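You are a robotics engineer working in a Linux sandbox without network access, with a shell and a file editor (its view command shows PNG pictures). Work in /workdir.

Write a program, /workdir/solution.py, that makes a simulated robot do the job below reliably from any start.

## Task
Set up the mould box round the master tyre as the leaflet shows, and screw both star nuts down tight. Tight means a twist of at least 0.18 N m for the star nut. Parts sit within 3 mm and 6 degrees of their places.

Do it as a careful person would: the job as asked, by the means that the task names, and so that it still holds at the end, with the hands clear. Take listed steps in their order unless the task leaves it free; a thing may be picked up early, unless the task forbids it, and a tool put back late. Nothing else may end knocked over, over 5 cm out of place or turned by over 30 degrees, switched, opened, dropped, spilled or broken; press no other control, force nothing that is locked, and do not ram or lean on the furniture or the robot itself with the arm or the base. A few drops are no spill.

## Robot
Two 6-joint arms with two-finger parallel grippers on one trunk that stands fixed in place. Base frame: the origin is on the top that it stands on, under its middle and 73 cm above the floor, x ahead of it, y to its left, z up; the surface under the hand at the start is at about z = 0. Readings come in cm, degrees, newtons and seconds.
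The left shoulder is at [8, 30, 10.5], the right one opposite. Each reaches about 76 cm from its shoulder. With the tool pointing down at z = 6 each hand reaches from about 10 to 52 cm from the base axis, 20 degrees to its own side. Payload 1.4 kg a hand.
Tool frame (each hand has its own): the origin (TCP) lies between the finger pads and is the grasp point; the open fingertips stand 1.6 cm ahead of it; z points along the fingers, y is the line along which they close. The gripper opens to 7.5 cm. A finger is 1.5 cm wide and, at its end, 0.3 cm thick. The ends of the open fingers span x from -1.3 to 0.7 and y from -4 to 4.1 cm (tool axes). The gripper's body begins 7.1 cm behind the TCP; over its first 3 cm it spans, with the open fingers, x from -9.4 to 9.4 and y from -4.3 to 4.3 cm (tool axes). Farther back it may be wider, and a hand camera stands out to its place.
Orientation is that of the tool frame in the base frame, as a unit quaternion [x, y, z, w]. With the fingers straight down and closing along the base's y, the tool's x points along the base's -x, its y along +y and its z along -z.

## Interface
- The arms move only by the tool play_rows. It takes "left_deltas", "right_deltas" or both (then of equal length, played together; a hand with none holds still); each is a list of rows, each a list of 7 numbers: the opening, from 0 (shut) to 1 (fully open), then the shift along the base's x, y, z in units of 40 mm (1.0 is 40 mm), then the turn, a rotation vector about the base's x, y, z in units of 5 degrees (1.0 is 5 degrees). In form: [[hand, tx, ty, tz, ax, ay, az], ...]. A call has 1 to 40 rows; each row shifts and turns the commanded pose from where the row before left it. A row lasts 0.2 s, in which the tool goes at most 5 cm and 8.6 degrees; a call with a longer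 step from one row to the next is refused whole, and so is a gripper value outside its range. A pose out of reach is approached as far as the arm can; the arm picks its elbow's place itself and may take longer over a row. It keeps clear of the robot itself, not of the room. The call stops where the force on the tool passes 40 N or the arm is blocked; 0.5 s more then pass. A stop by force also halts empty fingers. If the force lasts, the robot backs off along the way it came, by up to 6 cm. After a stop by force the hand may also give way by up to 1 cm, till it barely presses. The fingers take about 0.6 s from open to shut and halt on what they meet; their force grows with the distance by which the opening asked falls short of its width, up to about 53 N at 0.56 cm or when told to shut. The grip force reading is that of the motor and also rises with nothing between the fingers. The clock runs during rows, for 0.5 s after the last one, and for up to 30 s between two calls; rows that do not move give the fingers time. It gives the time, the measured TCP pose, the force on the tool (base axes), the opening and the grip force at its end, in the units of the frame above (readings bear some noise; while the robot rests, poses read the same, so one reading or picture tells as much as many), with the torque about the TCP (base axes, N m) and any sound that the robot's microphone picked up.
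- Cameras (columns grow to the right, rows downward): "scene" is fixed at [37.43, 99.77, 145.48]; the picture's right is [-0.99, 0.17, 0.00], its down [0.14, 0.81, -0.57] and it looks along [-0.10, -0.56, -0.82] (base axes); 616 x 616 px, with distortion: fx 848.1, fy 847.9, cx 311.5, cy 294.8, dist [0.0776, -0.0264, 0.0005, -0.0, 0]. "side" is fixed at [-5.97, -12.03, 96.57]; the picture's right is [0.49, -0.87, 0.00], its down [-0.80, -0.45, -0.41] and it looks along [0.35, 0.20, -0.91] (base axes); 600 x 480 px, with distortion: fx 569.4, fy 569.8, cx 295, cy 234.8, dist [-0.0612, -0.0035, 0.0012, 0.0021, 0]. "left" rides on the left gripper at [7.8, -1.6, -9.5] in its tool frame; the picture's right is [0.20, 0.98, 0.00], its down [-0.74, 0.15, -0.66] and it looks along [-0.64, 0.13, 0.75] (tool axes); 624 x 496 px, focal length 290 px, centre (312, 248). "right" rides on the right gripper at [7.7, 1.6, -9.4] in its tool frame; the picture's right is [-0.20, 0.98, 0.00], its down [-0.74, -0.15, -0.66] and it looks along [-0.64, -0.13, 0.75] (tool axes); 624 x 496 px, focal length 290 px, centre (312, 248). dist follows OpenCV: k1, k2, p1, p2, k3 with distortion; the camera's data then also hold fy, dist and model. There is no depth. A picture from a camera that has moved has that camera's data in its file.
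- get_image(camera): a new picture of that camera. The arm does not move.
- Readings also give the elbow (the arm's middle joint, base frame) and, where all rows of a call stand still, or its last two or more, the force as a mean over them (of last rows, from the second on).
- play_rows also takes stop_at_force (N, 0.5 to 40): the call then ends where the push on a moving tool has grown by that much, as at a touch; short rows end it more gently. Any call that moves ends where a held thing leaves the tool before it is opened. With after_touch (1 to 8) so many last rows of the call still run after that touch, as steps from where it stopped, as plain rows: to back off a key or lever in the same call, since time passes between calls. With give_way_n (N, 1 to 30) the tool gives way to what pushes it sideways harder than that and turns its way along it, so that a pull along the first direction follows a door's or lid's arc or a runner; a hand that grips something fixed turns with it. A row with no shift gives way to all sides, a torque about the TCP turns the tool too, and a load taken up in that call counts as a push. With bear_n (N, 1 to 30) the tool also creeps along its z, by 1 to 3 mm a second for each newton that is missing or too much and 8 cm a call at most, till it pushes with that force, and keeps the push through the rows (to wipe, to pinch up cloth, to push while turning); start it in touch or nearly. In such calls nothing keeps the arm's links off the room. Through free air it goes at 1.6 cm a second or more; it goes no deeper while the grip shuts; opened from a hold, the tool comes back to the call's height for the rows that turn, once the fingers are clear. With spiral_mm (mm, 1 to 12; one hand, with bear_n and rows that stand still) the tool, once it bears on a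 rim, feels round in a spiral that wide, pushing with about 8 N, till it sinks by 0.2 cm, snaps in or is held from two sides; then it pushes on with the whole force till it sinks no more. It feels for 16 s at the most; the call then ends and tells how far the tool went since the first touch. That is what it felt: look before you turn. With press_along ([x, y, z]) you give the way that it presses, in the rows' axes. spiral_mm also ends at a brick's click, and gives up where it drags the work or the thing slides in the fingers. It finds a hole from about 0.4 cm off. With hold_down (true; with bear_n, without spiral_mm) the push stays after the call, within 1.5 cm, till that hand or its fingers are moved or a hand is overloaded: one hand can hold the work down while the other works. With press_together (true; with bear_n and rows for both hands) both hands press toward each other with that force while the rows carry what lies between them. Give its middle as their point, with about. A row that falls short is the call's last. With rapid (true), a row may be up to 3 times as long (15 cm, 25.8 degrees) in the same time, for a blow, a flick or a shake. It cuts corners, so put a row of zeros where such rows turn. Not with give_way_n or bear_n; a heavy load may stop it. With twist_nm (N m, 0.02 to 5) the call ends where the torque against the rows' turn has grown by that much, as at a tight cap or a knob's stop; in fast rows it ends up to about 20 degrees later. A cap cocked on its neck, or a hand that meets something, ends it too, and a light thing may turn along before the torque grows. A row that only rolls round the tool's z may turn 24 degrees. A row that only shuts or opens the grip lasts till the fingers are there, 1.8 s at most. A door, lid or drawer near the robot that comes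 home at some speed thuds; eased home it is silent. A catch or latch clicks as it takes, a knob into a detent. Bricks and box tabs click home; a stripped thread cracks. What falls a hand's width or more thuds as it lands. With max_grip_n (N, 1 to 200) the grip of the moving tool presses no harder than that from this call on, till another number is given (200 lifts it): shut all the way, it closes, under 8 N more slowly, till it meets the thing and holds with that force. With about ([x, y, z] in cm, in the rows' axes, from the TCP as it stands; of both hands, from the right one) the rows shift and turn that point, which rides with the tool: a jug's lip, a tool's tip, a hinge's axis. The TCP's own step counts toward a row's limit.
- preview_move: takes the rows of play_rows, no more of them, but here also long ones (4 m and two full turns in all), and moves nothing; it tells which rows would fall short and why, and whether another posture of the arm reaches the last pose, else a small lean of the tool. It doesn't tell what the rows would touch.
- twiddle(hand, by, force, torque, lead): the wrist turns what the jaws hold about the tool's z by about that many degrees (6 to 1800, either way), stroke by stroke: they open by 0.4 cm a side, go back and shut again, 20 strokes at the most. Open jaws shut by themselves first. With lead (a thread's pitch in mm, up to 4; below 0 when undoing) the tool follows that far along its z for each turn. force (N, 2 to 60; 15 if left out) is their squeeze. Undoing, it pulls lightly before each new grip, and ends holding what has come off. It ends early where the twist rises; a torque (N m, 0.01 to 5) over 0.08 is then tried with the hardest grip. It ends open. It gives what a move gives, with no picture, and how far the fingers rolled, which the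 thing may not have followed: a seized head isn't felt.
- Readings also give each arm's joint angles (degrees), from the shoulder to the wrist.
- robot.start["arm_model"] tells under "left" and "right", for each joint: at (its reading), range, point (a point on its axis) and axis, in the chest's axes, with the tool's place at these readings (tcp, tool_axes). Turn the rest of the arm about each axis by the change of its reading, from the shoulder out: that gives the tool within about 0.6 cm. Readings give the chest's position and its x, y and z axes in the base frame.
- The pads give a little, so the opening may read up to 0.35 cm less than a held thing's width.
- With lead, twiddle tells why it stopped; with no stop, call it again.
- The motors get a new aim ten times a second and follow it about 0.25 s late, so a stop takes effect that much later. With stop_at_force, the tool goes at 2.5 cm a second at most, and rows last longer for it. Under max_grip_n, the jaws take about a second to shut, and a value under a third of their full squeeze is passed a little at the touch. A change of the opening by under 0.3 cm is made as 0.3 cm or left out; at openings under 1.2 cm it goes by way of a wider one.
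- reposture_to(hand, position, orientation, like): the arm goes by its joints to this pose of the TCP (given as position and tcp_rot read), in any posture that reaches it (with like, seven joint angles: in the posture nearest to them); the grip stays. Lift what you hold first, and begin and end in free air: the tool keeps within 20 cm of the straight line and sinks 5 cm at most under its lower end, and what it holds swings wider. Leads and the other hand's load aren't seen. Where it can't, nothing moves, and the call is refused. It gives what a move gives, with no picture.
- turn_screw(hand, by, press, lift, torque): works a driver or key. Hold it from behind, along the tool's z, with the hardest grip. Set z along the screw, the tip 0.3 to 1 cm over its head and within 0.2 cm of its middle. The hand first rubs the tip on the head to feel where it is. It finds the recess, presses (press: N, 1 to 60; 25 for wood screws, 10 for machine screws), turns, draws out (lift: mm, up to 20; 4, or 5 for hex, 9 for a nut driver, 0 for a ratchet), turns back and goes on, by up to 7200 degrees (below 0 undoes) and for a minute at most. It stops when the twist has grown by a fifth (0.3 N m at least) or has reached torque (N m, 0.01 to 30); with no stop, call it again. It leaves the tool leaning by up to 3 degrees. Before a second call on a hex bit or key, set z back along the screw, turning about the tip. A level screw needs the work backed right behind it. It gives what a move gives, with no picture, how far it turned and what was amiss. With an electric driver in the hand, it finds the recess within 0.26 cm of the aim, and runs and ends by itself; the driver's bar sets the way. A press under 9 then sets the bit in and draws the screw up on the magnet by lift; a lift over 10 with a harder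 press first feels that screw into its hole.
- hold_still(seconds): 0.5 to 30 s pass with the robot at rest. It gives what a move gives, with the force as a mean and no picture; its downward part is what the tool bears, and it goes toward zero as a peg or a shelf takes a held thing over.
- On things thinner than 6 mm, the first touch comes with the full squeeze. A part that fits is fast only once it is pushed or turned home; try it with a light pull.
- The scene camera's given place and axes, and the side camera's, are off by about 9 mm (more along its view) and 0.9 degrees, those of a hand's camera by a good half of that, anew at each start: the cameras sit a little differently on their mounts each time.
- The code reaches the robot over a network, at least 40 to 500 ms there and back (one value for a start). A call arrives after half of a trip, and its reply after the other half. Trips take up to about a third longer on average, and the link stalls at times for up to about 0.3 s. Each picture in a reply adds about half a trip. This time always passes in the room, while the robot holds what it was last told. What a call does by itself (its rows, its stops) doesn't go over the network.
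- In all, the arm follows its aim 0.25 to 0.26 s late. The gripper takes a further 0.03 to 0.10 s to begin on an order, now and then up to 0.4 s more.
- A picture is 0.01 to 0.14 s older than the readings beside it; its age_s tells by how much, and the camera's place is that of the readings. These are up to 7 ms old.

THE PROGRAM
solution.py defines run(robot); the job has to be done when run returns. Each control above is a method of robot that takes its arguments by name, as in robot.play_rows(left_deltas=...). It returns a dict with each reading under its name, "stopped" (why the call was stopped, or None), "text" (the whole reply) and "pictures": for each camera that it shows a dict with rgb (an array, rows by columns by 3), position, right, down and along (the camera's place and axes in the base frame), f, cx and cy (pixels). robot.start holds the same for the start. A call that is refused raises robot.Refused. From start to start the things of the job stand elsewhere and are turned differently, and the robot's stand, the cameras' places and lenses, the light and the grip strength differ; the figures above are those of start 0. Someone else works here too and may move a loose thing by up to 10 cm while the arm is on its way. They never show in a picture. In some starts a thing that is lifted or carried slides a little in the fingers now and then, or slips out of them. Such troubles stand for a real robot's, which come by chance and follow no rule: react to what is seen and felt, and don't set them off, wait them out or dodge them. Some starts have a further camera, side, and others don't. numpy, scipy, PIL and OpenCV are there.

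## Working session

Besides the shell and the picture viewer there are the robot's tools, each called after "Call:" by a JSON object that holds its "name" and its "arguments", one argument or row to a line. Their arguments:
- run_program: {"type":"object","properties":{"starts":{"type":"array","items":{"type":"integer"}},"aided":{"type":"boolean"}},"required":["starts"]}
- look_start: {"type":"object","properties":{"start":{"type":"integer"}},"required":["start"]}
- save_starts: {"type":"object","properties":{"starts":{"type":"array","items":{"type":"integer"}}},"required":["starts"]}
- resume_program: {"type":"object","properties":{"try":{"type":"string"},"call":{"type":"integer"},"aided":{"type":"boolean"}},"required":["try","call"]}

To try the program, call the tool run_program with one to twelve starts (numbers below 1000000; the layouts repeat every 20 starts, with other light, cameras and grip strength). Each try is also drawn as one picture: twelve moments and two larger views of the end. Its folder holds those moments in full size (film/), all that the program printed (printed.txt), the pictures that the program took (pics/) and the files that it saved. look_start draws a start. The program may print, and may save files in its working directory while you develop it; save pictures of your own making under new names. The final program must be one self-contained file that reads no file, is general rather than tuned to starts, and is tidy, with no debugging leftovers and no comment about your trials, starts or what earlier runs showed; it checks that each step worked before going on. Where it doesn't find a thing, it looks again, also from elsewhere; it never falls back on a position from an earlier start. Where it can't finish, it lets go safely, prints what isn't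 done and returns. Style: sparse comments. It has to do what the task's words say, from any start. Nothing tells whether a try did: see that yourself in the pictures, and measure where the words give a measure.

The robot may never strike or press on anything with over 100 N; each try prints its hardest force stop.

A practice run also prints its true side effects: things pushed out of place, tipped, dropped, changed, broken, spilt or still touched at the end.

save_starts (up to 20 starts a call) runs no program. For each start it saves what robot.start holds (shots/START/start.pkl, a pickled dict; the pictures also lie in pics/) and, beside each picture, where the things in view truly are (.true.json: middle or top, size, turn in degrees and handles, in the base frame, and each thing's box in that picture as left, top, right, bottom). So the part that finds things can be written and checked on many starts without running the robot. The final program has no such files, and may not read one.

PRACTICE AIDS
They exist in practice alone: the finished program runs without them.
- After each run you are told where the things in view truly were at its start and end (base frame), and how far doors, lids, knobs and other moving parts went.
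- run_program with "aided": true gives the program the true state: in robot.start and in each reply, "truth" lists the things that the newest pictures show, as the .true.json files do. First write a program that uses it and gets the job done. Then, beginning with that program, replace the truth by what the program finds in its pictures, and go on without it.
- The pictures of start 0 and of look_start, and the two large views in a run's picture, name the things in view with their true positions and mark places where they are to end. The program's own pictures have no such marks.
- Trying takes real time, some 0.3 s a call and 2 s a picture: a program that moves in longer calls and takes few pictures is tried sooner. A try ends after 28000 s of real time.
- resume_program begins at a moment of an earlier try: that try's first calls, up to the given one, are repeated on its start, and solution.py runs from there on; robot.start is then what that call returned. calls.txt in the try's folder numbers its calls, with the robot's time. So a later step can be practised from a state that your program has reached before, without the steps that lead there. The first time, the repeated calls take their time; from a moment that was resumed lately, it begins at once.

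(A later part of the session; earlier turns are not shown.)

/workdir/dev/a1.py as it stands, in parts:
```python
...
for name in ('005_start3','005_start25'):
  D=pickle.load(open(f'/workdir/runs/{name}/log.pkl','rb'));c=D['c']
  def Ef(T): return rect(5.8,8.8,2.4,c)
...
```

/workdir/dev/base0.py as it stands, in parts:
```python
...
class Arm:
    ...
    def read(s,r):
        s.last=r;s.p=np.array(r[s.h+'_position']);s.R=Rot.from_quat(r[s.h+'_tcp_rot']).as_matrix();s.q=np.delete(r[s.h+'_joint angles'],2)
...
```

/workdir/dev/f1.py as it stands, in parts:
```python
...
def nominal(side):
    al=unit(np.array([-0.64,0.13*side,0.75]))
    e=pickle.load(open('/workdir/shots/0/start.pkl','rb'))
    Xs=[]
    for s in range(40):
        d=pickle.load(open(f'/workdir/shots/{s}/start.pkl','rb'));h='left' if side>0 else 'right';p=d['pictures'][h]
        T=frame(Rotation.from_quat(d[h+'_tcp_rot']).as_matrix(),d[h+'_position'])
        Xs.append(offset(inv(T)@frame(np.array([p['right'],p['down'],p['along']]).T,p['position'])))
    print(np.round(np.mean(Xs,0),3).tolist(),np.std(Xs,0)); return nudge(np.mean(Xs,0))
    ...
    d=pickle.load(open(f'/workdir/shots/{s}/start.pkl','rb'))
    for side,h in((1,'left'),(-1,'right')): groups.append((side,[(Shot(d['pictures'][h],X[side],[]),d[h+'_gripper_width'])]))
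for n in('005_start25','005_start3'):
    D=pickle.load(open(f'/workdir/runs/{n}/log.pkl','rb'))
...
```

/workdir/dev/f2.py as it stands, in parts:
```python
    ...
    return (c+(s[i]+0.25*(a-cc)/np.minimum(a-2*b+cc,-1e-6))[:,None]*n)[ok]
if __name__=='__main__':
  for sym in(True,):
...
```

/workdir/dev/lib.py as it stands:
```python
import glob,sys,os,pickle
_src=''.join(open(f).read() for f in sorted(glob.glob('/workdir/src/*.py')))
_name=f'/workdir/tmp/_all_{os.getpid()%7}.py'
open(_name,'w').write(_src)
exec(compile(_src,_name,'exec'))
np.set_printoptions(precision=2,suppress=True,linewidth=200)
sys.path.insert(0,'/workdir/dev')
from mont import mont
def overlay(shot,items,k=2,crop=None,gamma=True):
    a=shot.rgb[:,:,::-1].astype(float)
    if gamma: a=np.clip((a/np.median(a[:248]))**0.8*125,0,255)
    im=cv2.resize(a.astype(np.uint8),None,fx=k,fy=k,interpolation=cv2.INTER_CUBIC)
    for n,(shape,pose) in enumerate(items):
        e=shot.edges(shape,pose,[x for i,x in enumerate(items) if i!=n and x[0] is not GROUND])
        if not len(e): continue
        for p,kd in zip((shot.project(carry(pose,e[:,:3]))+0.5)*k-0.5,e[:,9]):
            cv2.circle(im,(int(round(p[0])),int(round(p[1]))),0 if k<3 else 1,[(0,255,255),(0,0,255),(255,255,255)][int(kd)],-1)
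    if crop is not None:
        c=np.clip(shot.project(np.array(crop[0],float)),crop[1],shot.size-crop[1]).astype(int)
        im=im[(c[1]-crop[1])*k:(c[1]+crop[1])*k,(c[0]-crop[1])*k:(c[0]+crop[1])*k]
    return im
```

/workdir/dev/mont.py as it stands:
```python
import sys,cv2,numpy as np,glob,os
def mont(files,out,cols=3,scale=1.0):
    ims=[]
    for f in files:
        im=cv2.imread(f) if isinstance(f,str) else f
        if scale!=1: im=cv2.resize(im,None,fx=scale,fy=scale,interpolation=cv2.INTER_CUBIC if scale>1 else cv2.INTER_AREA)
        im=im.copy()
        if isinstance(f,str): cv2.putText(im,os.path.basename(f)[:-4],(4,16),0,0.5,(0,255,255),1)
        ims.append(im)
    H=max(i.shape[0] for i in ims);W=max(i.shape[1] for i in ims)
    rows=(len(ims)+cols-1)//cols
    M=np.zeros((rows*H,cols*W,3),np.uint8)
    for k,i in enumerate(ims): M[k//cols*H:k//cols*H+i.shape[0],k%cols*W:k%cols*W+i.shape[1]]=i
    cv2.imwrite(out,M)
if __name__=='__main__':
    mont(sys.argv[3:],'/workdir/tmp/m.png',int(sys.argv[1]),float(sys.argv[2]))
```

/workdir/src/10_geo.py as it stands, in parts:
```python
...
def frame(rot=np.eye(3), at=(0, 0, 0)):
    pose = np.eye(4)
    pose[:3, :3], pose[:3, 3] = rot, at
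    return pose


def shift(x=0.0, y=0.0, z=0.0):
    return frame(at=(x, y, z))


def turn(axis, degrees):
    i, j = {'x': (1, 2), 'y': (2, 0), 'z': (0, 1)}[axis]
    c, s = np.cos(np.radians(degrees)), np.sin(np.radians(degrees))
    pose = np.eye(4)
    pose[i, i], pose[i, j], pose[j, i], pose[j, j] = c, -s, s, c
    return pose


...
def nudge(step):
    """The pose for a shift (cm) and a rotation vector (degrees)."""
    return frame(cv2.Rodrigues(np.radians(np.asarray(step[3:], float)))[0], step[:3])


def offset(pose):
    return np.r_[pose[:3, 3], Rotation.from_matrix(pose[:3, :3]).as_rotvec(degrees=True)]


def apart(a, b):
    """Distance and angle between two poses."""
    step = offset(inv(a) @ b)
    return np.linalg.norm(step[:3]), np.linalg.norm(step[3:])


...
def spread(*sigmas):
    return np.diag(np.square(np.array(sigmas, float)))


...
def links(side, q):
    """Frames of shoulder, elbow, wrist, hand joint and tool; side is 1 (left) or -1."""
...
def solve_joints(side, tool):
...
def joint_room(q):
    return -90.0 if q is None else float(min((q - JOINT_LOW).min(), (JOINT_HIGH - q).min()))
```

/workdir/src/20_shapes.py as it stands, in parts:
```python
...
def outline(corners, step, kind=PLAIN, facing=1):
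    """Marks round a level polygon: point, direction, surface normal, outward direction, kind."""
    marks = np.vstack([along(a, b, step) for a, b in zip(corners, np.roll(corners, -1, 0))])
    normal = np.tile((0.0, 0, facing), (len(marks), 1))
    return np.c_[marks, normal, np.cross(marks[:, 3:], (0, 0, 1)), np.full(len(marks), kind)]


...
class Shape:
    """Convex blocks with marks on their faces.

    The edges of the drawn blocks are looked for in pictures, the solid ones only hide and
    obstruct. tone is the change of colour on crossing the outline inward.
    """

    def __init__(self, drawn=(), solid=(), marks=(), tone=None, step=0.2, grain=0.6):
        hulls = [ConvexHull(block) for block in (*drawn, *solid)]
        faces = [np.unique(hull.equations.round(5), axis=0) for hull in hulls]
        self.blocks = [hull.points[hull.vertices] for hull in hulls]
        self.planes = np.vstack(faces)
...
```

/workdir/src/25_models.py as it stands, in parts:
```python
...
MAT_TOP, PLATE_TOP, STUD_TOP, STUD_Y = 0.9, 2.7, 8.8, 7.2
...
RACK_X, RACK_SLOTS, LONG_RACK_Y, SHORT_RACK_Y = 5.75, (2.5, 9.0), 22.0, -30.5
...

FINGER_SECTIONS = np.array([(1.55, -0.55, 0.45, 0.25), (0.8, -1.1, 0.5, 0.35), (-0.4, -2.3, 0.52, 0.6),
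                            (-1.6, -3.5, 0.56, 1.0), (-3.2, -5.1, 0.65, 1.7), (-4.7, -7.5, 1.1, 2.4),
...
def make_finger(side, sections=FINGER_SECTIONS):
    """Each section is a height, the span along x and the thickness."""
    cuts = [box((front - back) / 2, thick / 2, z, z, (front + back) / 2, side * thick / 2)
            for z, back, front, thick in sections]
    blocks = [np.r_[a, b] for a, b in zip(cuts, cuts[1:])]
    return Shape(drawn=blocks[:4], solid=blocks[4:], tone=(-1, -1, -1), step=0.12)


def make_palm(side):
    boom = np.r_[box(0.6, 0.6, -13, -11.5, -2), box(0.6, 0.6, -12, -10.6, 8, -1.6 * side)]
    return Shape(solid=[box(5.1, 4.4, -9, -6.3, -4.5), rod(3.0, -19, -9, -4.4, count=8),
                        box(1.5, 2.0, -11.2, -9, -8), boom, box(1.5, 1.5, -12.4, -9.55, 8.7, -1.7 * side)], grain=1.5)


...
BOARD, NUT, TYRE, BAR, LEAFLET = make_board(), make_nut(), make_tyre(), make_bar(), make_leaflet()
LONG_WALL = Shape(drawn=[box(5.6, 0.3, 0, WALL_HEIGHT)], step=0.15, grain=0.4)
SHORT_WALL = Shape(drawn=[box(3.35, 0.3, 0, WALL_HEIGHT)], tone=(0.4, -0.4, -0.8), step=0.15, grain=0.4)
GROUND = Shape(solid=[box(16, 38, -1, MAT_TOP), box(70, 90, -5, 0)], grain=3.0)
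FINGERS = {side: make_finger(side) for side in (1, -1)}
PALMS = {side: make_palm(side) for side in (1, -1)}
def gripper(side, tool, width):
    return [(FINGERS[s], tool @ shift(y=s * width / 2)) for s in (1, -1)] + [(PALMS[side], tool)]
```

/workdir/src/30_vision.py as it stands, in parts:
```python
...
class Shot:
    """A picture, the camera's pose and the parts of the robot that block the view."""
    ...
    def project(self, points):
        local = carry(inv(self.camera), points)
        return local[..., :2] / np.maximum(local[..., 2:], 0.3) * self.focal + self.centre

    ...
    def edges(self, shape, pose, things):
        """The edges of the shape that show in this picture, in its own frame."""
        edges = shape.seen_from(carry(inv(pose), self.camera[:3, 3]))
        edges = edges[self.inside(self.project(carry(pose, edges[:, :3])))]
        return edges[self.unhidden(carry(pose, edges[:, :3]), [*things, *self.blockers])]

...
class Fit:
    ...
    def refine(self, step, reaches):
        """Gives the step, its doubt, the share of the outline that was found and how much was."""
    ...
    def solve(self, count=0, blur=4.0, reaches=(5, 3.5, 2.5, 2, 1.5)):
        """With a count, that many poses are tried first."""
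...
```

View /workdir/tmp/m.png

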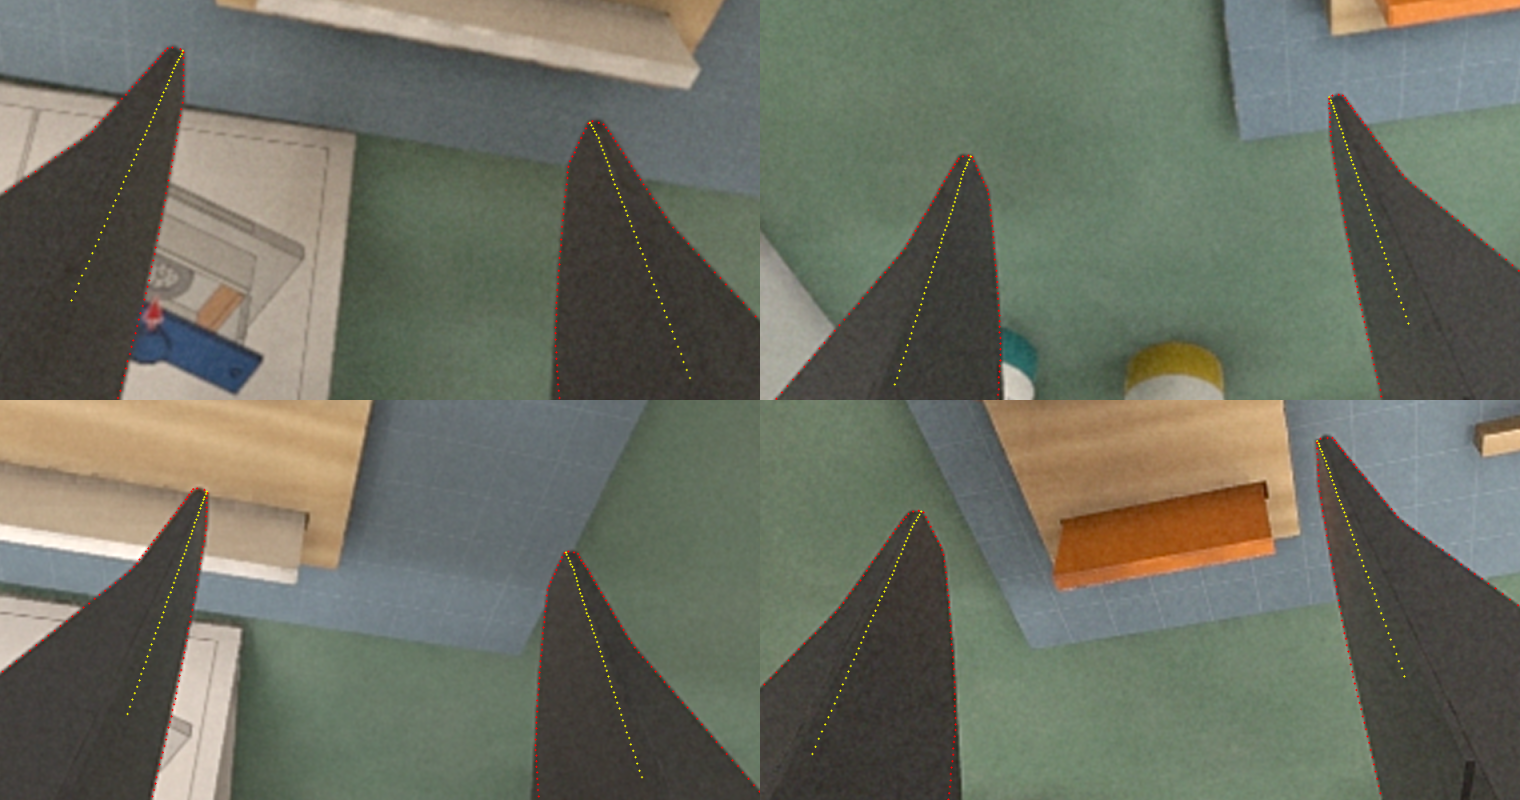

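```bash
cd /workdir; python - <<'E'
import re
s=open('src/25_models.py').read()
a=s.index('FINGER_SECTIONS');b=s.index('def make_palm')
s=s[:a]+'''# Cuts through a finger: height, span along x and thickness.
FINGER_TIP = [(1.612, -0.502, 0.543, 0.258), (0.923, -1.162, 0.614, 0.335), (-0.338, -2.166, 0.584, 0.58),
              (-1.139, -2.666, 0.604, 0.716)]
FINGER_FACE = [(-3.4, -3.367, 0.6, 1.668)]
FINGER_ROOT = [(-3.2, -5.1, 0.65, 1.65), (-4.7, -7.5, 1.0, 2.4), (-5.3, -9.4, 1.2, 2.6), (-6.9, -9.4, 1.2, 2.7)]


def finger_blocks(side, sections, gape=0.0):
    cuts = [box((front - back) / 2, thick / 2, z, z, (front + back) / 2, side * (thick + gape) / 2)
            for z, back, front, thick in sections]
    return [np.r_[a, b] for a, b in zip(cuts, cuts[1:])]


def make_jaws(width):
    return Shape(drawn=[block for side in (1, -1) for block in finger_blocks(side, FINGER_TIP + FINGER_FACE, width)],
                 tone=(-1, -1, -1), step=0.12)


'''+s[b:]
s=s.replace("FINGERS = {side: make_finger(side) for side in (1, -1)}","FINGERS = {side: Shape(solid=finger_blocks(side, FINGER_TIP + FINGER_ROOT), grain=0.4) for side in (1, -1)}")
open('src/25_models.py','w').write(s)
E
cat > src/40_arm.py <<'E'
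# ---------------------------------------------------------------- an arm

FULL_OPENING = 7.5
EYES = {1: nudge([7.76, -1.626, -9.415, -34.376, -27.923, 74.707]),
        -1: nudge([7.775, 1.615, -9.396, -29.458, -36.265, 96.805])}
BASE, JOINTS, EYE, PASSING = slice(0, 6), slice(6, 12), slice(12, 18), slice(18, 24)
PASSING_DOUBT = spread(0.07, 0.07, 0.07, 0.16, 0.16, 0.16)


class Arm:
    """Its state holds the errors of base, joints and hand camera, and a passing one of the tool."""

    def __init__(self, robot, name):
        self.robot, self.name, self.side = robot, name, 1 if name == 'left' else -1
        self.state = np.r_[-34.0, -5.0, np.zeros(22)]
        self.doubt = spread(5, 9, 0.7, 0.7, 0.7, 2, 0.7, 0.7, 1, 2, 2, 2, 0.32, 0.33, 0.62, 0.35, 0.35, 0.35, *[0] * 6)
        self.doubt[PASSING, PASSING] = PASSING_DOUBT
        self.opening, self.reading, self.load, self.other = FULL_OPENING, None, None, None
        self.note(robot.start)

    def note(self, reply):
        """Takes over the readings of a reply."""
        rot = Rotation.from_quat(reply[self.name + '_tcp_rot']).as_matrix()
        before, self.reading = self.reading, frame(rot, reply[self.name + '_position'])
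        self.joints = solve_joints(self.side, self.reading)
        if self.joints is None:
            self.joints = np.delete(reply[self.name + '_joint angles'], 2)
        self.width = reply[self.name + '_gripper_width']
        if before is not None:
            far, angle = apart(before, self.reading)
            kept = np.ones(24)
            kept[PASSING] = np.exp(-min(far + angle / 2, 0.15) - far / 12 - angle / 25)
            self.state, self.doubt = self.state * kept, self.doubt * np.outer(kept, kept)
            self.doubt[PASSING, PASSING] += (1 - kept[-1] ** 2) * PASSING_DOUBT

    def tool_at(self, joints, state=None):
        state = self.state if state is None else state
        return nudge(state[BASE]) @ links(self.side, joints + state[JOINTS])[-1] @ nudge(state[PASSING])

    def joints_for(self, tool):
        joints = solve_joints(self.side, inv(nudge(self.state[BASE])) @ tool @ inv(nudge(self.state[PASSING])))
        return None if joints is None else joints - self.state[JOINTS]

    def room(self, tool):
        return joint_room(self.joints_for(tool))

    @property
    def tool(self):
        return self.tool_at(self.joints)

    @property
    def eye(self):
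        return EYES[self.side] @ nudge(self.state[EYE])

    def camera_at(self, state):
        return self.tool_at(self.joints, state) @ EYES[self.side] @ nudge(state[EYE])

    def body(self, tool=None, width=None):
        """The gripper and what it holds."""
        tool = self.tool if tool is None else tool
        held = [(self.load.shape, tool @ self.load.in_hand)] if self.load else []
        return gripper(self.side, tool, self.width if width is None else width) + held

    # Calibration

    def picture(self):
        picture = self.robot.get_image(camera=self.name)['pictures'][self.name]
        return Shot(picture, self.tool @ self.eye, self.body() + self.other.body())

    def absorb(self, slope, fit):
        """Updates the state from a fit whose step depends on it by the slope."""
        gain = self.doubt @ slope.T @ np.linalg.inv(fit.doubt)
        self.state = self.state + gain @ fit.step
        self.doubt = self.doubt + gain @ (fit.left - fit.doubt) @ gain.T

    def find_fingers(self, shot):
        """Calibrates the camera's place on the hand from the fingers' outline."""
        slope = -np.eye(24)[EYE]
        shot.camera, shot.blockers = self.eye, []
        fit = Fit(make_jaws(self.width), np.eye(4), self.eye, slope @ self.doubt @ slope.T, [shot])
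        fit.solve(1500 if self.doubt[EYE, EYE][2, 2] > 0.05 else 0)
        if fit.share > 0.6:
            fit.left = np.linalg.inv(0.3 * np.linalg.inv(fit.left) + 0.7 * np.linalg.inv(fit.doubt))
            self.absorb(slope, fit)
        self.renew(shot)
        return fit.share > 0.6

    def renew(self, shot):
        shot.camera, shot.blockers = self.tool @ self.eye, self.body() + self.other.body()

    def find_board(self, shot, things):
        """Calibrates the arm from what the picture shows of the board."""
        slope = np.array([offset(inv(self.camera_at(self.state + 0.01 * e)) @ shot.camera) for e in np.eye(24)]).T / 0.01
        doubt = slope @ self.doubt @ slope.T
        vague = np.sqrt(np.trace(doubt[:3, :3]) + 0.12 * np.trace(doubt[3:, 3:]))
        fit = Fit(BOARD, np.eye(4), shot.camera, doubt, [shot], things)
        if vague > 4:
            fit.solve(30000, 12, (9, 7, 5, 3.5, 2.5, 2, 1.5, 1.5))
        else:
            fit.solve(1500 if vague > 0.5 else 0, 4 + vague, (5, 4, 3, 2.5, 2, 1.5))
        shot.located = fit.strain < 40 and (fit.share > 0.65 and fit.found > 120 if vague > 1 else fit.found > 40)
        if shot.located:
            fit.left = np.linalg.inv(0.4 * np.linalg.inv(fit.left) + 0.6 * np.linalg.inv(fit.doubt))
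            camera = inv(fit.pose) @ shot.camera
            self.absorb(slope, fit)
            gain = self.doubt @ slope.T @ np.linalg.inv(slope @ self.doubt @ slope.T)
            for _ in range(2):
                self.state += gain @ offset(inv(camera) @ self.camera_at(self.state))
            self.renew(shot)
        shot.fit, shot.vague = fit, vague
        return shot.located
E
cat > dev/e1.py <<'E'
from lib import *
import time
class Fake:
    def __init__(s,start): s.start=start
def reply(e,h):
    return {h+'_tcp_rot':Rotation.from_matrix(e['R']).as_quat(),h+'_position':e['p'],h+'_gripper_width':e['w']}
def racks(): return [(sh,shift(x,y,MAT_TOP)@turn('z',90)) for x in RACK_SLOTS for sh,y in((LONG_WALL,LONG_RACK_Y),(SHORT_WALL,SHORT_RACK_Y))]
def arms(start):
    st=pickle.load(open(f'/workdir/shots/{start}/start.pkl','rb'));r=Fake(st)
    A={h:Arm(r,h) for h in('left','right')};A['left'].other=A['right'];A['right'].other=A['left']
    for h,a in A.items():
        ok=a.find_fingers(Shot(st['pictures'][h],a.eye,[]));print(h,ok,a.state[EYE])
    return A
if __name__=='__main__':
  for name,start in(('005_start25',25),('005_start3',3)):
    A=arms(start);D=pickle.load(open(f'/workdir/runs/{name}/log.pkl','rb'))
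    for e in D['log']:
        a=A[e['h']];a.note(reply(e,e['h']))
        if e['tag']!='cal': continue
        sh=Shot(e,a.tool@a.eye,a.body());t=time.time();T0=a.tool
        a.find_board(sh,racks());f=sh.fit
        if start==25 and e['h']=='left' or not sh.located or sh.vague>0.5: print(e['h'],sh.located,'vague %.2f share %.2f found %d strain %.1f t %.2f'%(sh.vague,f.share,f.found,f.strain,time.time()-t),offset(inv(T0)@a.tool))
    for a in A.values(): print(a.state[:18])
    pickle.dump({h:(a.state,a.doubt) for h,a in A.items()},open(f'/workdir/tmp/cal{start}.pkl','wb'))
E
cd dev; python e1.py
```

```text
left True [ 0.41 -0.01  0.09  0.08  0.09 -0.55]
right True [ 0.04 -0.16 -0.06 -0.28 -0.15 -0.25]
left True vague 10.56 share 0.88 found 543 strain 3.0 t 0.74 [ 2.12 -1.18 -0.5   1.    2.88 -3.39]
left True vague 0.43 share 0.91 found 613 strain 0.7 t 0.04 [-0.06  0.06  0.01 -0.11  0.01 -0.08]
left True vague 0.24 share 0.85 found 544 strain 2.1 t 0.04 [ 0.08  0.01  0.08 -0.01  0.19  0.19]
left True vague 0.23 share 0.88 found 554 strain 1.9 t 0.04 [-0.09  0.    0.02  0.04  0.07  0.14]
left True vague 0.24 share 0.88 found 602 strain 1.6 t 0.04 [ 0.12 -0.03  0.04  0.07 -0.11  0.05]
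left True vague 0.18 share 0.85 found 551 strain 0.5 t 0.04 [ 0.01 -0.04  0.01  0.04 -0.04 -0.06]
left True vague 0.19 share 0.88 found 613 strain 2.0 t 0.04 [ 0.09  0.03  0.07 -0.07  0.03 -0.01]
left True vague 0.19 share 0.89 found 624 strain 0.6 t 0.04 [-0.    0.05 -0.03  0.08 -0.03  0.01]
left True vague 0.20 share 0.95 found 649 strain 2.6 t 0.04 [ 0.05  0.01 -0.1   0.06 -0.1  -0.02]
left True vague 0.18 share 0.89 found 655 strain 4.0 t 0.04 [ 0.1   0.06 -0.02 -0.1   0.13 -0.06]
left True vague 0.18 share 0.92 found 572 strain 7.1 t 0.04 [-0.13 -0.15 -0.03  0.02 -0.07  0.1 ]
left True vague 0.19 share 0.92 found 605 strain 1.1 t 0.04 [ 0.03  0.02  0.02  0.01 -0.01 -0.16]
left True vague 0.18 share 0.89 found 584 strain 6.0 t 0.04 [ 0.1  -0.09  0.06  0.    0.1   0.22]
left True vague 0.19 share 0.84 found 576 strain 2.8 t 0.04 [ 0.09 -0.09 -0.02  0.05 -0.01 -0.03]
left True vague 0.17 share 0.88 found 569 strain 1.5 t 0.04 [ 0.   -0.07 -0.03  0.1  -0.01  0.01]
left True vague 0.17 share 0.88 found 636 strain 1.2 t 0.04 [ 0.   -0.01 -0.01 -0.01  0.15  0.08]
left True vague 0.17 share 0.89 found 603 strain 0.3 t 0.04 [ 0.02 -0.03 -0.    0.04  0.03 -0.02]
left True vague 0.18 share 0.88 found 557 strain 0.8 t 0.04 [0.02 0.   0.02 0.03 0.12 0.02]
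left True vague 0.17 share 0.83 found 488 strain 14.9 t 0.03 [ 0.13 -0.16 -0.02  0.25  0.2   0.26]
left True vague 0.16 share 0.91 found 619 strain 3.9 t 0.04 [-0.06  0.09 -0.01 -0.05 -0.15 -0.01]
left True vague 0.18 share 0.91 found 646 strain 1.8 t 0.04 [-0.06 -0.04  0.02  0.14  0.02  0.06]
left True vague 0.17 share 0.92 found 521 strain 0.6 t 0.04 [ 0.03  0.02 -0.01  0.03 -0.06  0.03]
left True vague 0.17 share 0.89 found 629 strain 1.3 t 0.04 [-0.03 -0.03  0.01  0.11 -0.04 -0.11]
left True vague 0.17 share 0.85 found 570 strain 4.0 t 0.04 [ 0.09 -0.04 -0.04  0.1   0.18  0.03]
left True vague 0.17 share 0.90 found 643 strain 4.3 t 0.04 [ 0.03  0.06 -0.07 -0.22 -0.04 -0.1 ]
left True vague 0.17 share 0.90 found 578 strain 1.6 t 0.04 [-0.06 -0.05  0.02  0.04 -0.02  0.08]
right True vague 10.56 share 0.92 found 709 strain 0.6 t 0.63 [-0.24  2.69 -0.15 -0.27 -1.02 -0.24]
[-34.53  -4.95  -0.15   0.33  -0.57   0.4   -0.    -0.03   1.26   2.33  -1.23   2.15   0.41   0.03   0.04   0.2    0.11  -0.49]
[-36.38  -5.58  -0.12  -0.64  -0.61  -0.81   0.12   0.4    0.31  -1.54  -2.04  -0.68   0.07  -0.11  -0.09  -0.12  -0.28  -0.29]
left False [0. 0. 0. 0. 0. 0.]
right True [-0.21 -0.41 -0.45 -0.07 -0.02  0.13]
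left False vague 10.56 share 0.28 found 183 strain 18.7 t 0.65 [0. 0. 0. 0. 0. 0.]
left True vague 10.57 share 0.95 found 678 strain 3.3 t 0.65 [ 4.57  4.09 -0.06 -0.8   2.88  0.52]
left True vague 0.79 share 0.85 found 546 strain 4.3 t 0.13 [ 0.34  0.75 -0.47 -0.42  0.07  0.32]
right True vague 10.52 share 0.77 found 556 strain 1.1 t 0.74 [-2.    5.07  1.24 -1.18  0.8  -0.94]
right True vague 0.65 share 0.92 found 661 strain 8.5 t 0.14 [-0.08 -0.27 -0.59  1.08 -1.53 -1.12]
[-30.4   -0.32  -0.31   0.37  -0.28  -0.64   0.01  -0.55   0.87   2.02   2.28  -0.17   0.14   0.11   1.02  -0.45  -0.09  -0.16]
[-31.68  -0.62  -0.22  -0.78  -0.81  -0.67  -0.08   0.36   0.36  -2.33  -2.46  -1.77  -0.24  -0.38  -0.51   0.01   0.1    0.03]
```

```bash
cd /workdir; python - <<'E'
s=open('src/40_arm.py').read()
s=s.replace("fit.solve(1500 if self.doubt[EYE, EYE][2, 2] > 0.05 else 0)","fit.solve(5000 if self.doubt[EYE, EYE][2, 2] > 0.05 else 0, 8, (8, 6, 4, 3, 2, 1.5))")
open('src/40_arm.py','w').write(s)
E
cd dev; cat > e2.py <<'E'
from e1 import *
import io,contextlib
P,steps=pickle.load(open('/workdir/tmp/F.pkl','rb'));E=[]
for s in range(40):
    with contextlib.redirect_stdout(io.StringIO()): A=arms(s)
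    for k,h in enumerate(('left','right')):
        d=A[h].state[EYE]+steps[2*s+k];E.append(d)
        if abs(d[:3]).max()>0.2: print(s,h,A[h].state[EYE],steps[2*s+k])
print(np.mean(E,0),np.std(E,0),np.sqrt(np.diag(A['left'].doubt))[EYE])
E
python e2.py; cat > e3.py <<'E'
from e1 import *
out=[]
for start in(25,37,26):
    A=arms(start);D=pickle.load(open(f'/workdir/runs/007_start{start}/log.pkl','rb'))
    if start==25:
        for h,(x,P) in pickle.load(open('/workdir/tmp/cal25.pkl','rb')).items(): A[h].state,A[h].doubt=x,P
    else:
        for a in A.values(): a.state[:2]=-D['c'][:2];a.doubt[0,0]=a.doubt[1,1]=0.8;a.doubt[5,5]=0.6
    for e in D['log']:
        if e['tag']=='carve': continue
        a=A[e['h']];a.note(reply(e,e['h']))
        sh=Shot(e,a.tool@a.eye,a.body());a.find_board(sh,racks());f=sh.fit
        tr=[t for t in e['truth'] if t['name']==e['tag']]
        if not tr: continue
        t=min(tr,key=lambda t:np.linalg.norm(sh.project(np.array(t['centre'])-D['c'])-(312,130)))
        print(len(out),start,e['h'],e['tag'],sh.located,'%.2f %.2f %d %.1f'%(sh.vague,f.share,f.found,f.strain),np.array(t['centre'])-D['c'],t['yaw'],t['tilt'])
        sh.fit=None;sh.blockers=[]
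        out.append((start,e['tag'],sh,np.array(t['centre'])-D['c'],t['yaw'],t['tilt']))
pickle.dump([(a,b,dict(rgb=c.rgb,f=c.focal,cx=312,cy=248),c.camera,c.located,d,e,f) for a,b,c,d,e,f in out],open('/workdir/tmp/close.pkl','wb'))
E
python e3.py | cut -c1-100
```

```text
0 left [0. 0. 0. 0. 0. 0.] [-0.01 -0.3  -0.56  0.01  0.02 -0.1 ]
0 right [0. 0. 0. 0. 0. 0.] [-0.03  0.23  1.13 -0.03  0.12  0.26]
1 left [0. 0. 0. 0. 0. 0.] [ 0.04  0.09  1.13 -0.29 -0.32 -0.14]
2 right [0. 0. 0. 0. 0. 0.] [ 0.4   0.33 -0.77  0.17  0.05  0.08]
3 left [0. 0. 0. 0. 0. 0.] [-0.16 -0.1  -1.17  0.4   0.04 -0.06]
6 right [0. 0. 0. 0. 0. 0.] [ 0.47 -0.08  0.26 -0.19  0.1  -0.21]
8 right [0. 0. 0. 0. 0. 0.] [ 0.52  0.05 -0.43  0.02  0.08 -0.13]
10 left [0. 0. 0. 0. 0. 0.] [-0.32 -0.02  0.45  0.15 -0.03  0.54]
10 right [0. 0. 0. 0. 0. 0.] [ 0.05  0.34  0.44  0.23  0.17 -0.2 ]
11 right [0. 0. 0. 0. 0. 0.] [-0.06 -0.5  -0.63  0.29 -0.12  0.07]
12 left [0. 0. 0. 0. 0. 0.] [-0.37  0.   -0.79 -0.02 -0.06 -0.15]
13 left [0. 0. 0. 0. 0. 0.] [ 0.41  0.19  0.57  0.3  -0.09  0.11]
14 left [0. 0. 0. 0. 0. 0.] [ 0.16  0.29  1.14 -0.41 -0.22  0.16]
14 right [0. 0. 0. 0. 0. 0.] [-0.03 -0.45  0.89  0.03 -0.07 -0.26]
16 right [0. 0. 0. 0. 0. 0.] [-0.46 -0.09  0.49  0.08 -0.09  0.03]
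17 left [0. 0. 0. 0. 0. 0.] [-0.57 -0.08  0.11  0.29 -0.47 -0.26]
17 right [0. 0. 0. 0. 0. 0.] [ 0.07  0.31 -0.75 -0.27 -0.14 -0.35]
18 left [0. 0. 0. 0. 0. 0.] [-0.25 -0.5   0.96  0.28 -0.16  0.15]
18 right [0. 0. 0. 0. 0. 0.] [-0.26  0.01  0.81  0.03 -0.04 -0.13]
19 left [0. 0. 0. 0. 0. 0.] [-0.03 -0.41  1.15 -0.3  -0.02  0.33]
21 left [0. 0. 0. 0. 0. 0.] [ 0.71  0.61  1.14  0.03 -0.32 -0.3 ]
21 right [0. 0. 0. 0. 0. 0.] [-0.18 -0.61  1.15 -0.04  0.02 -0.13]
22 right [0. 0. 0. 0. 0. 0.] [-0.46 -0.53  0.96  0.31  0.01  0.25]
23 left [0. 0. 0. 0. 0. 0.] [-0.33 -0.44  0.96 -0.21 -0.25  0.26]
24 left [0. 0. 0. 0. 0. 0.] [ 0.56  0.35  1.19  0.17 -0.17 -0.35]
24 right [0. 0. 0. 0. 0. 0.] [ 0.19 -0.23 -0.4  -0.07  0.26  0.26]
26 right [0. 0. 0. 0. 0. 0.] [-0.17 -0.61 -0.83  0.01 -0.16 -0.06]
27 right [0. 0. 0. 0. 0. 0.] [ 0.6   0.09  0.47 -0.21  0.16 -0.18]
28 left [0. 0. 0. 0. 0. 0.] [ 0.38  0.9  -0.15  0.25 -0.51 -0.46]
28 right [0. 0. 0. 0. 0. 0.] [ 0.36 -0.22  0.74  0.3   0.31 -0.1 ]
29 left [0. 0. 0. 0. 0. 0.] [ 0.42 -0.17  0.88  0.04 -0.16  0.1 ]
30 left [0. 0. 0. 0. 0. 0.] [-0.36 -0.13  0.    0.04 -0.14 -0.27]
30 right [0. 0. 0. 0. 0. 0.] [ 0.08 -0.12 -0.26  0.44  0.28  0.05]
31 right [0. 0. 0. 0. 0. 0.] [ 0.27  0.29  0.23 -0.4   0.07 -0.29]
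32 right [0. 0. 0. 0. 0. 0.] [ 0.43 -0.31 -0.36  0.08  0.17  0.11]
34 left [0. 0. 0. 0. 0. 0.] [ 0.02 -0.4  -0.09  0.   -0.1  -0.09]
34 right [0. 0. 0. 0. 0. 0.] [-0.18  0.38  0.59 -0.26 -0.06 -0.29]
35 right [0. 0. 0. 0. 0. 0.] [ 0.21 -0.11 -0.96 -0.47  0.12  0.09]
36 right [0. 0. 0. 0. 0. 0.] [ 0.16 -0.5  -0.31 -0.03 -0.19 -0.31]
37 right [0. 0. 0. 0. 0. 0.] [ 0.46  0.24  0.33 -0.18  0.05 -0.2 ]
38 right [0. 0. 0. 0. 0. 0.] [-0.06 -0.36  0.19  0.29 -0.   -0.01]
39 left [0. 0. 0. 0. 0. 0.] [-0.33 -0.18  1.14  0.15 -0.16  0.02]
[ 0.03 -0.03  0.12 -0.04 -0.04 -0.03] [0.24 0.25 0.54 0.18 0.14 0.16] [0.32 0.33 0.62 0.35 0.35 0.35]
left True [ 0.42 -0.01  0.09  0.09  0.08 -0.54]
right True [ 0.05 -0.15 -0.05 -0.26 -0.17 -0.24]
0 25 left master tyre True 0.17 0.94 533 5.9 [-12.9  -4.5   1.8] 48.0 0
1 25 left master tyre True 0.18 0.97 385 2.1 [-12.9  -4.5   1.8] 48.0 0
2 25 left master tyre True 0.18 0.84 338 3.3 [-12.9  -4.5   1.8] 48.0 0
3 25 left master tyre True 0.17 0.87 518 8.1 [-12.9  -4.5   1.8] 48.0 0
4 25 left master tyre True 0.17 0.78 490 1.6 [-12.9  -4.5   1.8] 48.0 0
5 25 left master tyre True 0.17 0.73 495 3.5 [-12.9  -4.5   1.8] 48.0 0
6 25 right pouring bar True 0.18 0.97 535 3.7 [  1.1 -18.5   3.1] 34.0 6
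7 25 right pouring bar True 0.17 0.90 687 4.4 [  1.1 -18.5   3.1] 34.0 6
8 25 right pouring bar True 0.18 0.90 259 10.4 [  1.1 -18.5   3.1] 34.0 6
9 25 right pouring bar True 0.17 0.79 311 1.4 [  1.1 -18.5   3.1] 34.0 6
10 25 right pouring bar True 0.17 0.89 655 2.5 [  1.1 -18.5   3.1] 34.0 6
11 25 right pouring bar True 0.17 0.65 233 2.5 [  1.1 -18.5   3.1] 34.0 6
12 25 right star nut True 0.19 0.00 166 7.0 [ -8.3 -37.5   1.7] -170.0 0
13 25 right star nut True 0.18 0.92 330 2.6 [ -8.3 -37.5   1.7] -170.0 0
14 25 right star nut True 0.17 0.97 459 1.8 [ -8.3 -37.5   1.7] -170.0 0
15 25 right star nut True 0.18 0.00 100 3.3 [ -8.3 -37.5   1.7] -170.0 0
16 25 right star nut True 0.17 0.00 153 1.2 [ -8.3 -37.5   1.7] -170.0 0
17 25 right star nut True 0.18 0.89 344 0.6 [ -8.3 -37.5   1.7] -170.0 0
18 25 right star nut True 0.17 0.00 89 2.5 [ -8.3 -37.5   1.7] -170.0 0
left True [ 0.08 -0.73  0.33 -0.16  0.08 -0.21]
right False [0. 0. 0. 0. 0. 0.]
19 37 left master tyre True 2.33 0.97 470 3.2 [-4.  16.3  1.8] -134.0 0
20 37 left master tyre True 0.29 0.95 516 3.8 [-4.  16.3  1.8] -134.0 0
21 37 left master tyre True 0.23 0.94 580 4.4 [-4.  16.3  1.8] -134.0 0
22 37 left master tyre True 0.23 0.83 354 5.2 [-4.  16.3  1.8] -134.0 0
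23 37 left master tyre True 0.21 0.76 386 4.2 [-3.9 16.7  1.8] -134.0 0
24 37 left master tyre True 0.22 0.85 537 2.7 [-2.  25.   1.8] -138.0 0
25 37 left master tyre True 0.21 0.68 292 1.0 [-2.  25.   1.8] -138.0 0
26 37 right pouring bar True 2.46 0.97 464 8.5 [ -2.1 -17.3   2.9] 172.0 5
27 37 right pouring bar True 0.47 0.89 566 2.0 [ -2.1 -17.3   2.9] 172.0 5
28 37 right pouring bar True 0.42 0.24 142 3.2 [ -2.1 -17.3   2.9] 172.0 5
29 37 right pouring bar True 0.27 0.77 335 13.6 [ -2.1 -17.3   2.9] 172.0 5
30 37 right pouring bar True 0.24 0.94 512 4.7 [ -2.1 -17.3   2.9] 172.0 5
31 37 right pouring bar True 0.24 0.88 219 5.2 [ -2.1 -17.3   2.9] 172.0 5
32 37 right star nut False 0.27 0.00 21 1.3 [ 20.3 -24.    0.8] -3.0 180
33 37 right star nut True 0.29 0.00 113 6.5 [ 20.3 -24.    0.8] -3.0 180
34 37 right star nut True 0.25 0.00 45 0.9 [ 20.3 -24.    0.8] -3.0 180
35 37 right star nut True 0.22 0.82 219 11.0 [-10.2 -29.5   1.7] -109.0 0
36 37 right star nut True 0.19 0.93 290 1.3 [-10.2 -29.5   1.7] -109.0 0
37 37 right star nut True 0.19 0.68 286 4.1 [-10.2 -29.5   1.7] -109.0 0
38 37 right star nut True 0.20 0.00 174 6.8 [-10.2 -29.5   1.7] -109.0 0
39 37 right star nut True 0.19 0.86 191 3.7 [-10.2 -29.5   1.7] -109.0 0
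40 37 right star nut True 0.20 0.73 377 1.0 [-10.2 -29.5   1.7] -109.0 0
41 37 right star nut True 0.19 0.00 146 1.4 [-10.2 -29.5   1.7] -109.0 0
left True [ 0.14 -0.16  0.03  0.24  0.   -0.27]
right False [0. 0. 0. 0. 0. 0.]
42 26 left master tyre True 2.30 0.88 615 6.1 [-13.2   3.3   1.8] 74.0 0
43 26 left master tyre True 0.29 0.77 533 9.1 [-13.2   3.3   1.8] 74.0 0
44 26 left master tyre True 0.23 0.90 506 2.1 [-13.2   3.3   1.8] 74.0 0
45 26 left master tyre True 0.23 0.82 535 11.1 [-13.2   3.3   1.8] 74.0 0
46 26 left master tyre True 0.21 0.72 613 2.8 [-13.2   3.3   1.8] 74.0 0
47 26 left master tyre True 0.22 0.79 630 3.0 [-13.2   3.3   1.8] 74.0 0
48 26 left master tyre True 0.21 0.97 508 3.5 [-13.2   3.3   1.8] 74.0 0
49 26 left pouring bar True 0.23 0.83 562 4.9 [ -4.4 -17.8   2.8] 171.0 4
50 26 left pouring bar True 0.19 0.74 353 7.7 [ -4.4 -17.8   2.8] 171.0 4
51 26 right star nut False 2.62 0.68 78 8.2 [ 11.2 -39.7   1.2] 175.0 90
52 26 right star nut False 2.58 0.00 28 3.2 [ 11.2 -39.7   1.2] 175.0 90
53 26 right star nut False 2.55 0.00 18 4.0 [ 11.2 -39.7   1.2] 175.0 90
54 26 right star nut True 2.63 0.94 223 5.6 [ 11.2 -39.7   1.2] 175.0 90
55 26 right star nut False 1.00 0.00 8 1.9 [ 11.2 -39.7   1.2] 175.0 90
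56 26 right star nut True 0.76 0.00 80 6.8 [-11.4 -39.7   0.8] 41.0 0
57 26 right star nut True 0.37 0.00 126 2.1 [-11.4 -39.7   0.8] 41.0 0
58 26 right star nut True 0.29 0.00 156 6.1 [-11.4 -39.7   0.8] 41.0 0
59 26 right star nut False 0.29 0.00 37 3.4 [-11.4 -39.7   0.8] 41.0 0
60 26 right star nut True 0.28 0.00 88 0.6 [-11.4 -39.7   0.8] 41.0 0
61 26 right star nut True 0.23 0.71 180 0.4 [-11.4 -39.7   0.8] 41.0 0
62 26 right star nut False 0.26 0.00 25 1.4 [-11.4 -39.7   0.8] 41.0 0
```

```bash
cd /workdir/dev; cat > e2.py <<'E'
from e1 import *
P,steps=pickle.load(open('/workdir/tmp/F.pkl','rb'));ims=[];J=make_jaws(7.49)
for s in range(4):
    st=pickle.load(open(f'/workdir/shots/{s}/start.pkl','rb'))
    for k,h in enumerate(('left','right')):
        X=EYES[1-2*k];sh=Shot(st['pictures'][h],X,[])
        f=Fit(J,np.eye(4),X,spread(.32,.33,.62,.35,.35,.35),[sh]).solve(5000,8,(8,6,4,3,2,1.5))
        r=f.refine(steps[2*s+k],(2,1.5))
        print(s,h,f.step,round(f.share,2),f.found,steps[2*s+k],round(r[2],2),r[3])
        if f.share<0.6: ims.append(overlay(sh,[(J,f.pose)],2)[300:800,200:1000])
mont(ims[:4],'/workdir/tmp/m.png',2)
E
python e2.py
```

```text
0 left [-0.   -0.3  -0.52  0.18 -0.   -0.02] 0.59 190 [-0.01 -0.3  -0.56  0.01  0.02 -0.1 ] 0.59 191
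0 right [-0.06  0.42  0.32 -0.48 -0.17 -0.43] 0.28 94 [-0.03  0.23  1.13 -0.03  0.12  0.26] 0.63 211
1 left [ 0.14  0.22  0.31 -0.41  0.16  0.49] 0.37 131 [ 0.04  0.09  1.13 -0.29 -0.32 -0.14] 0.62 212
1 right [-0.62 -0.54 -0.25  0.2   0.14  0.01] 0.63 225 [-0.59 -0.54 -0.26  0.12  0.04  0.09] 0.62 221
2 left [ 0.26 -0.03 -0.83  0.11 -0.18 -0.32] 0.61 212 [ 0.25 -0.02 -0.85  0.05 -0.17 -0.35] 0.62 214
2 right [ 0.39  0.33 -0.76  0.27  0.09  0.07] 0.57 175 [ 0.4   0.33 -0.77  0.17  0.05  0.08] 0.57 174
3 left [-0.16 -0.09 -1.15  0.57  0.06  0.01] 0.57 185 [-0.16 -0.1  -1.17  0.4   0.04 -0.06] 0.57 186
3 right [ 0.21  0.41  0.46  0.07  0.02 -0.13] 0.63 194 [ 0.2   0.42  0.41 -0.04  0.08 -0.08] 0.62 192
```

View /workdir/tmp/m.png

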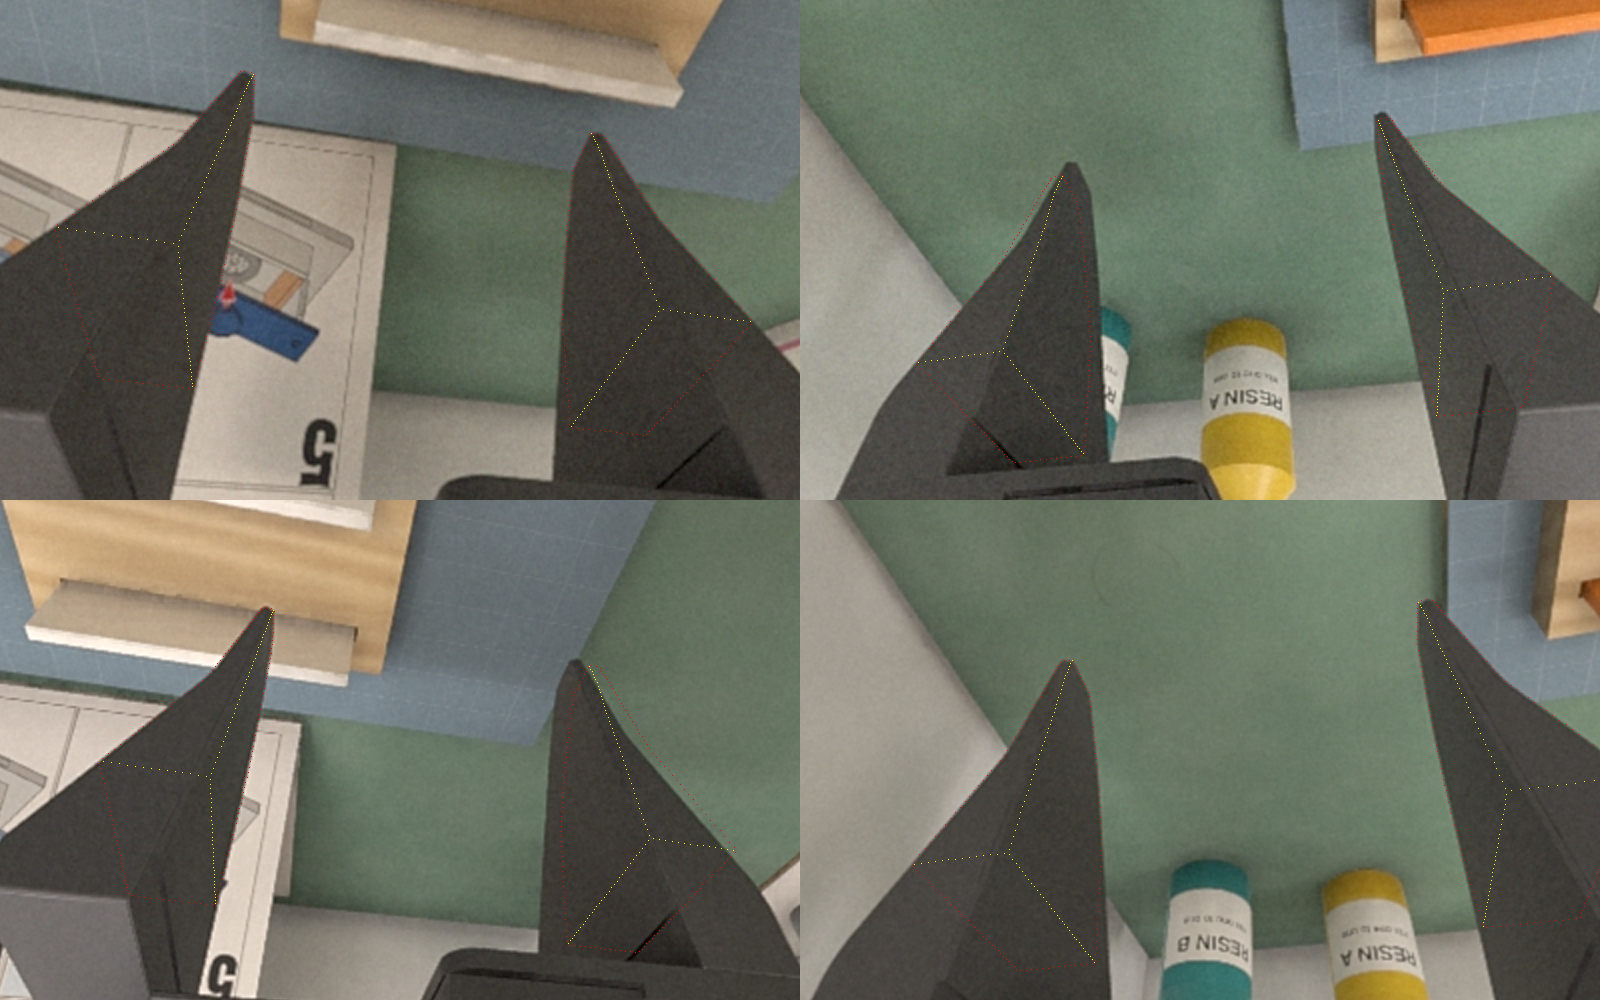

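```bash
cd /workdir; python - <<'E'
s=open('src/25_models.py').read()
a=s.index('def make_jaws');b=s.index('def make_palm')
s=s[:a]+'''def make_jaws(width):
    blocks = [block for side in (1, -1) for block in finger_blocks(side, FINGER_TIP + FINGER_FACE, width)]
    jaws = Shape(drawn=blocks, tone=(-1, -1, -1), step=0.12)
    jaws.edges = jaws.edges[(jaws.edges[:, 0] > -2.9) & (jaws.edges[:, 2] > -3.3)]
    return jaws


'''+s[b:]
open('src/25_models.py','w').write(s)
E
cd dev; cat > e2.py <<'E'
from e1 import *
P,steps=pickle.load(open('/workdir/tmp/F.pkl','rb'));ims=[];J=make_jaws(7.49);E=[]
for s in range(40):
    st=pickle.load(open(f'/workdir/shots/{s}/start.pkl','rb'))
    for k,h in enumerate(('left','right')):
        X=EYES[1-2*k];sh=Shot(st['pictures'][h],X,[])
        f=Fit(J,np.eye(4),X,spread(.35,.35,.7,.35,.35,.35),[sh]).solve(5000,8,(12,9,6,4,3,2,1.5))
        r=f.refine(steps[2*s+k],(2,1.5));E.append(np.r_[f.step-steps[2*s+k],f.share])
        if f.share<0.75: print(s,h,f.step,round(f.share,2),f.found,steps[2*s+k],round(r[2],2),r[3])
print(np.mean(E,0),np.std(E,0),np.sqrt(np.diag(f.left)))
E
python e2.py
```

```text
[-0.01 -0.01  0.02  0.09  0.03  0.01  0.94] [0.02 0.01 0.02 0.05 0.07 0.06 0.02] [0.06 0.03 0.02 0.18 0.24 0.11]
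```

```bash
cd /workdir; sed -i 's/else 0, 8, (8, 6, 4, 3, 2, 1.5))/else 0, 8, (12, 9, 6, 4, 3, 2, 1.5))/; s/fit.share > 0.6:/fit.share > 0.7:/; s/return fit.share > 0.6/return fit.share > 0.7/' src/40_arm.py; cd dev; python e3.py > /dev/null; cat > e4.py <<'E'
from lib import *
C=pickle.load(open('/workdir/tmp/close.pkl','rb'))
def shot(i): return Shot(C[i][2],C[i][3],[])
def crop(i,r,k,at=None):
    sh=shot(i);return overlay(sh,[],k,(C[i][5] if at is None else at,r))
if __name__=='__main__':
    ims=[crop(i,36,5) for i in(12,16,18,38,32,34,52,53,55,58)]+[crop(i,60,3) for i in(0,4,22)]+[crop(i,45,4,(0,0,3.5)) for i in(4,22)]
    mont(ims,'/workdir/tmp/m.png',5)
E
python e4.py
```

```text
(no output)
```

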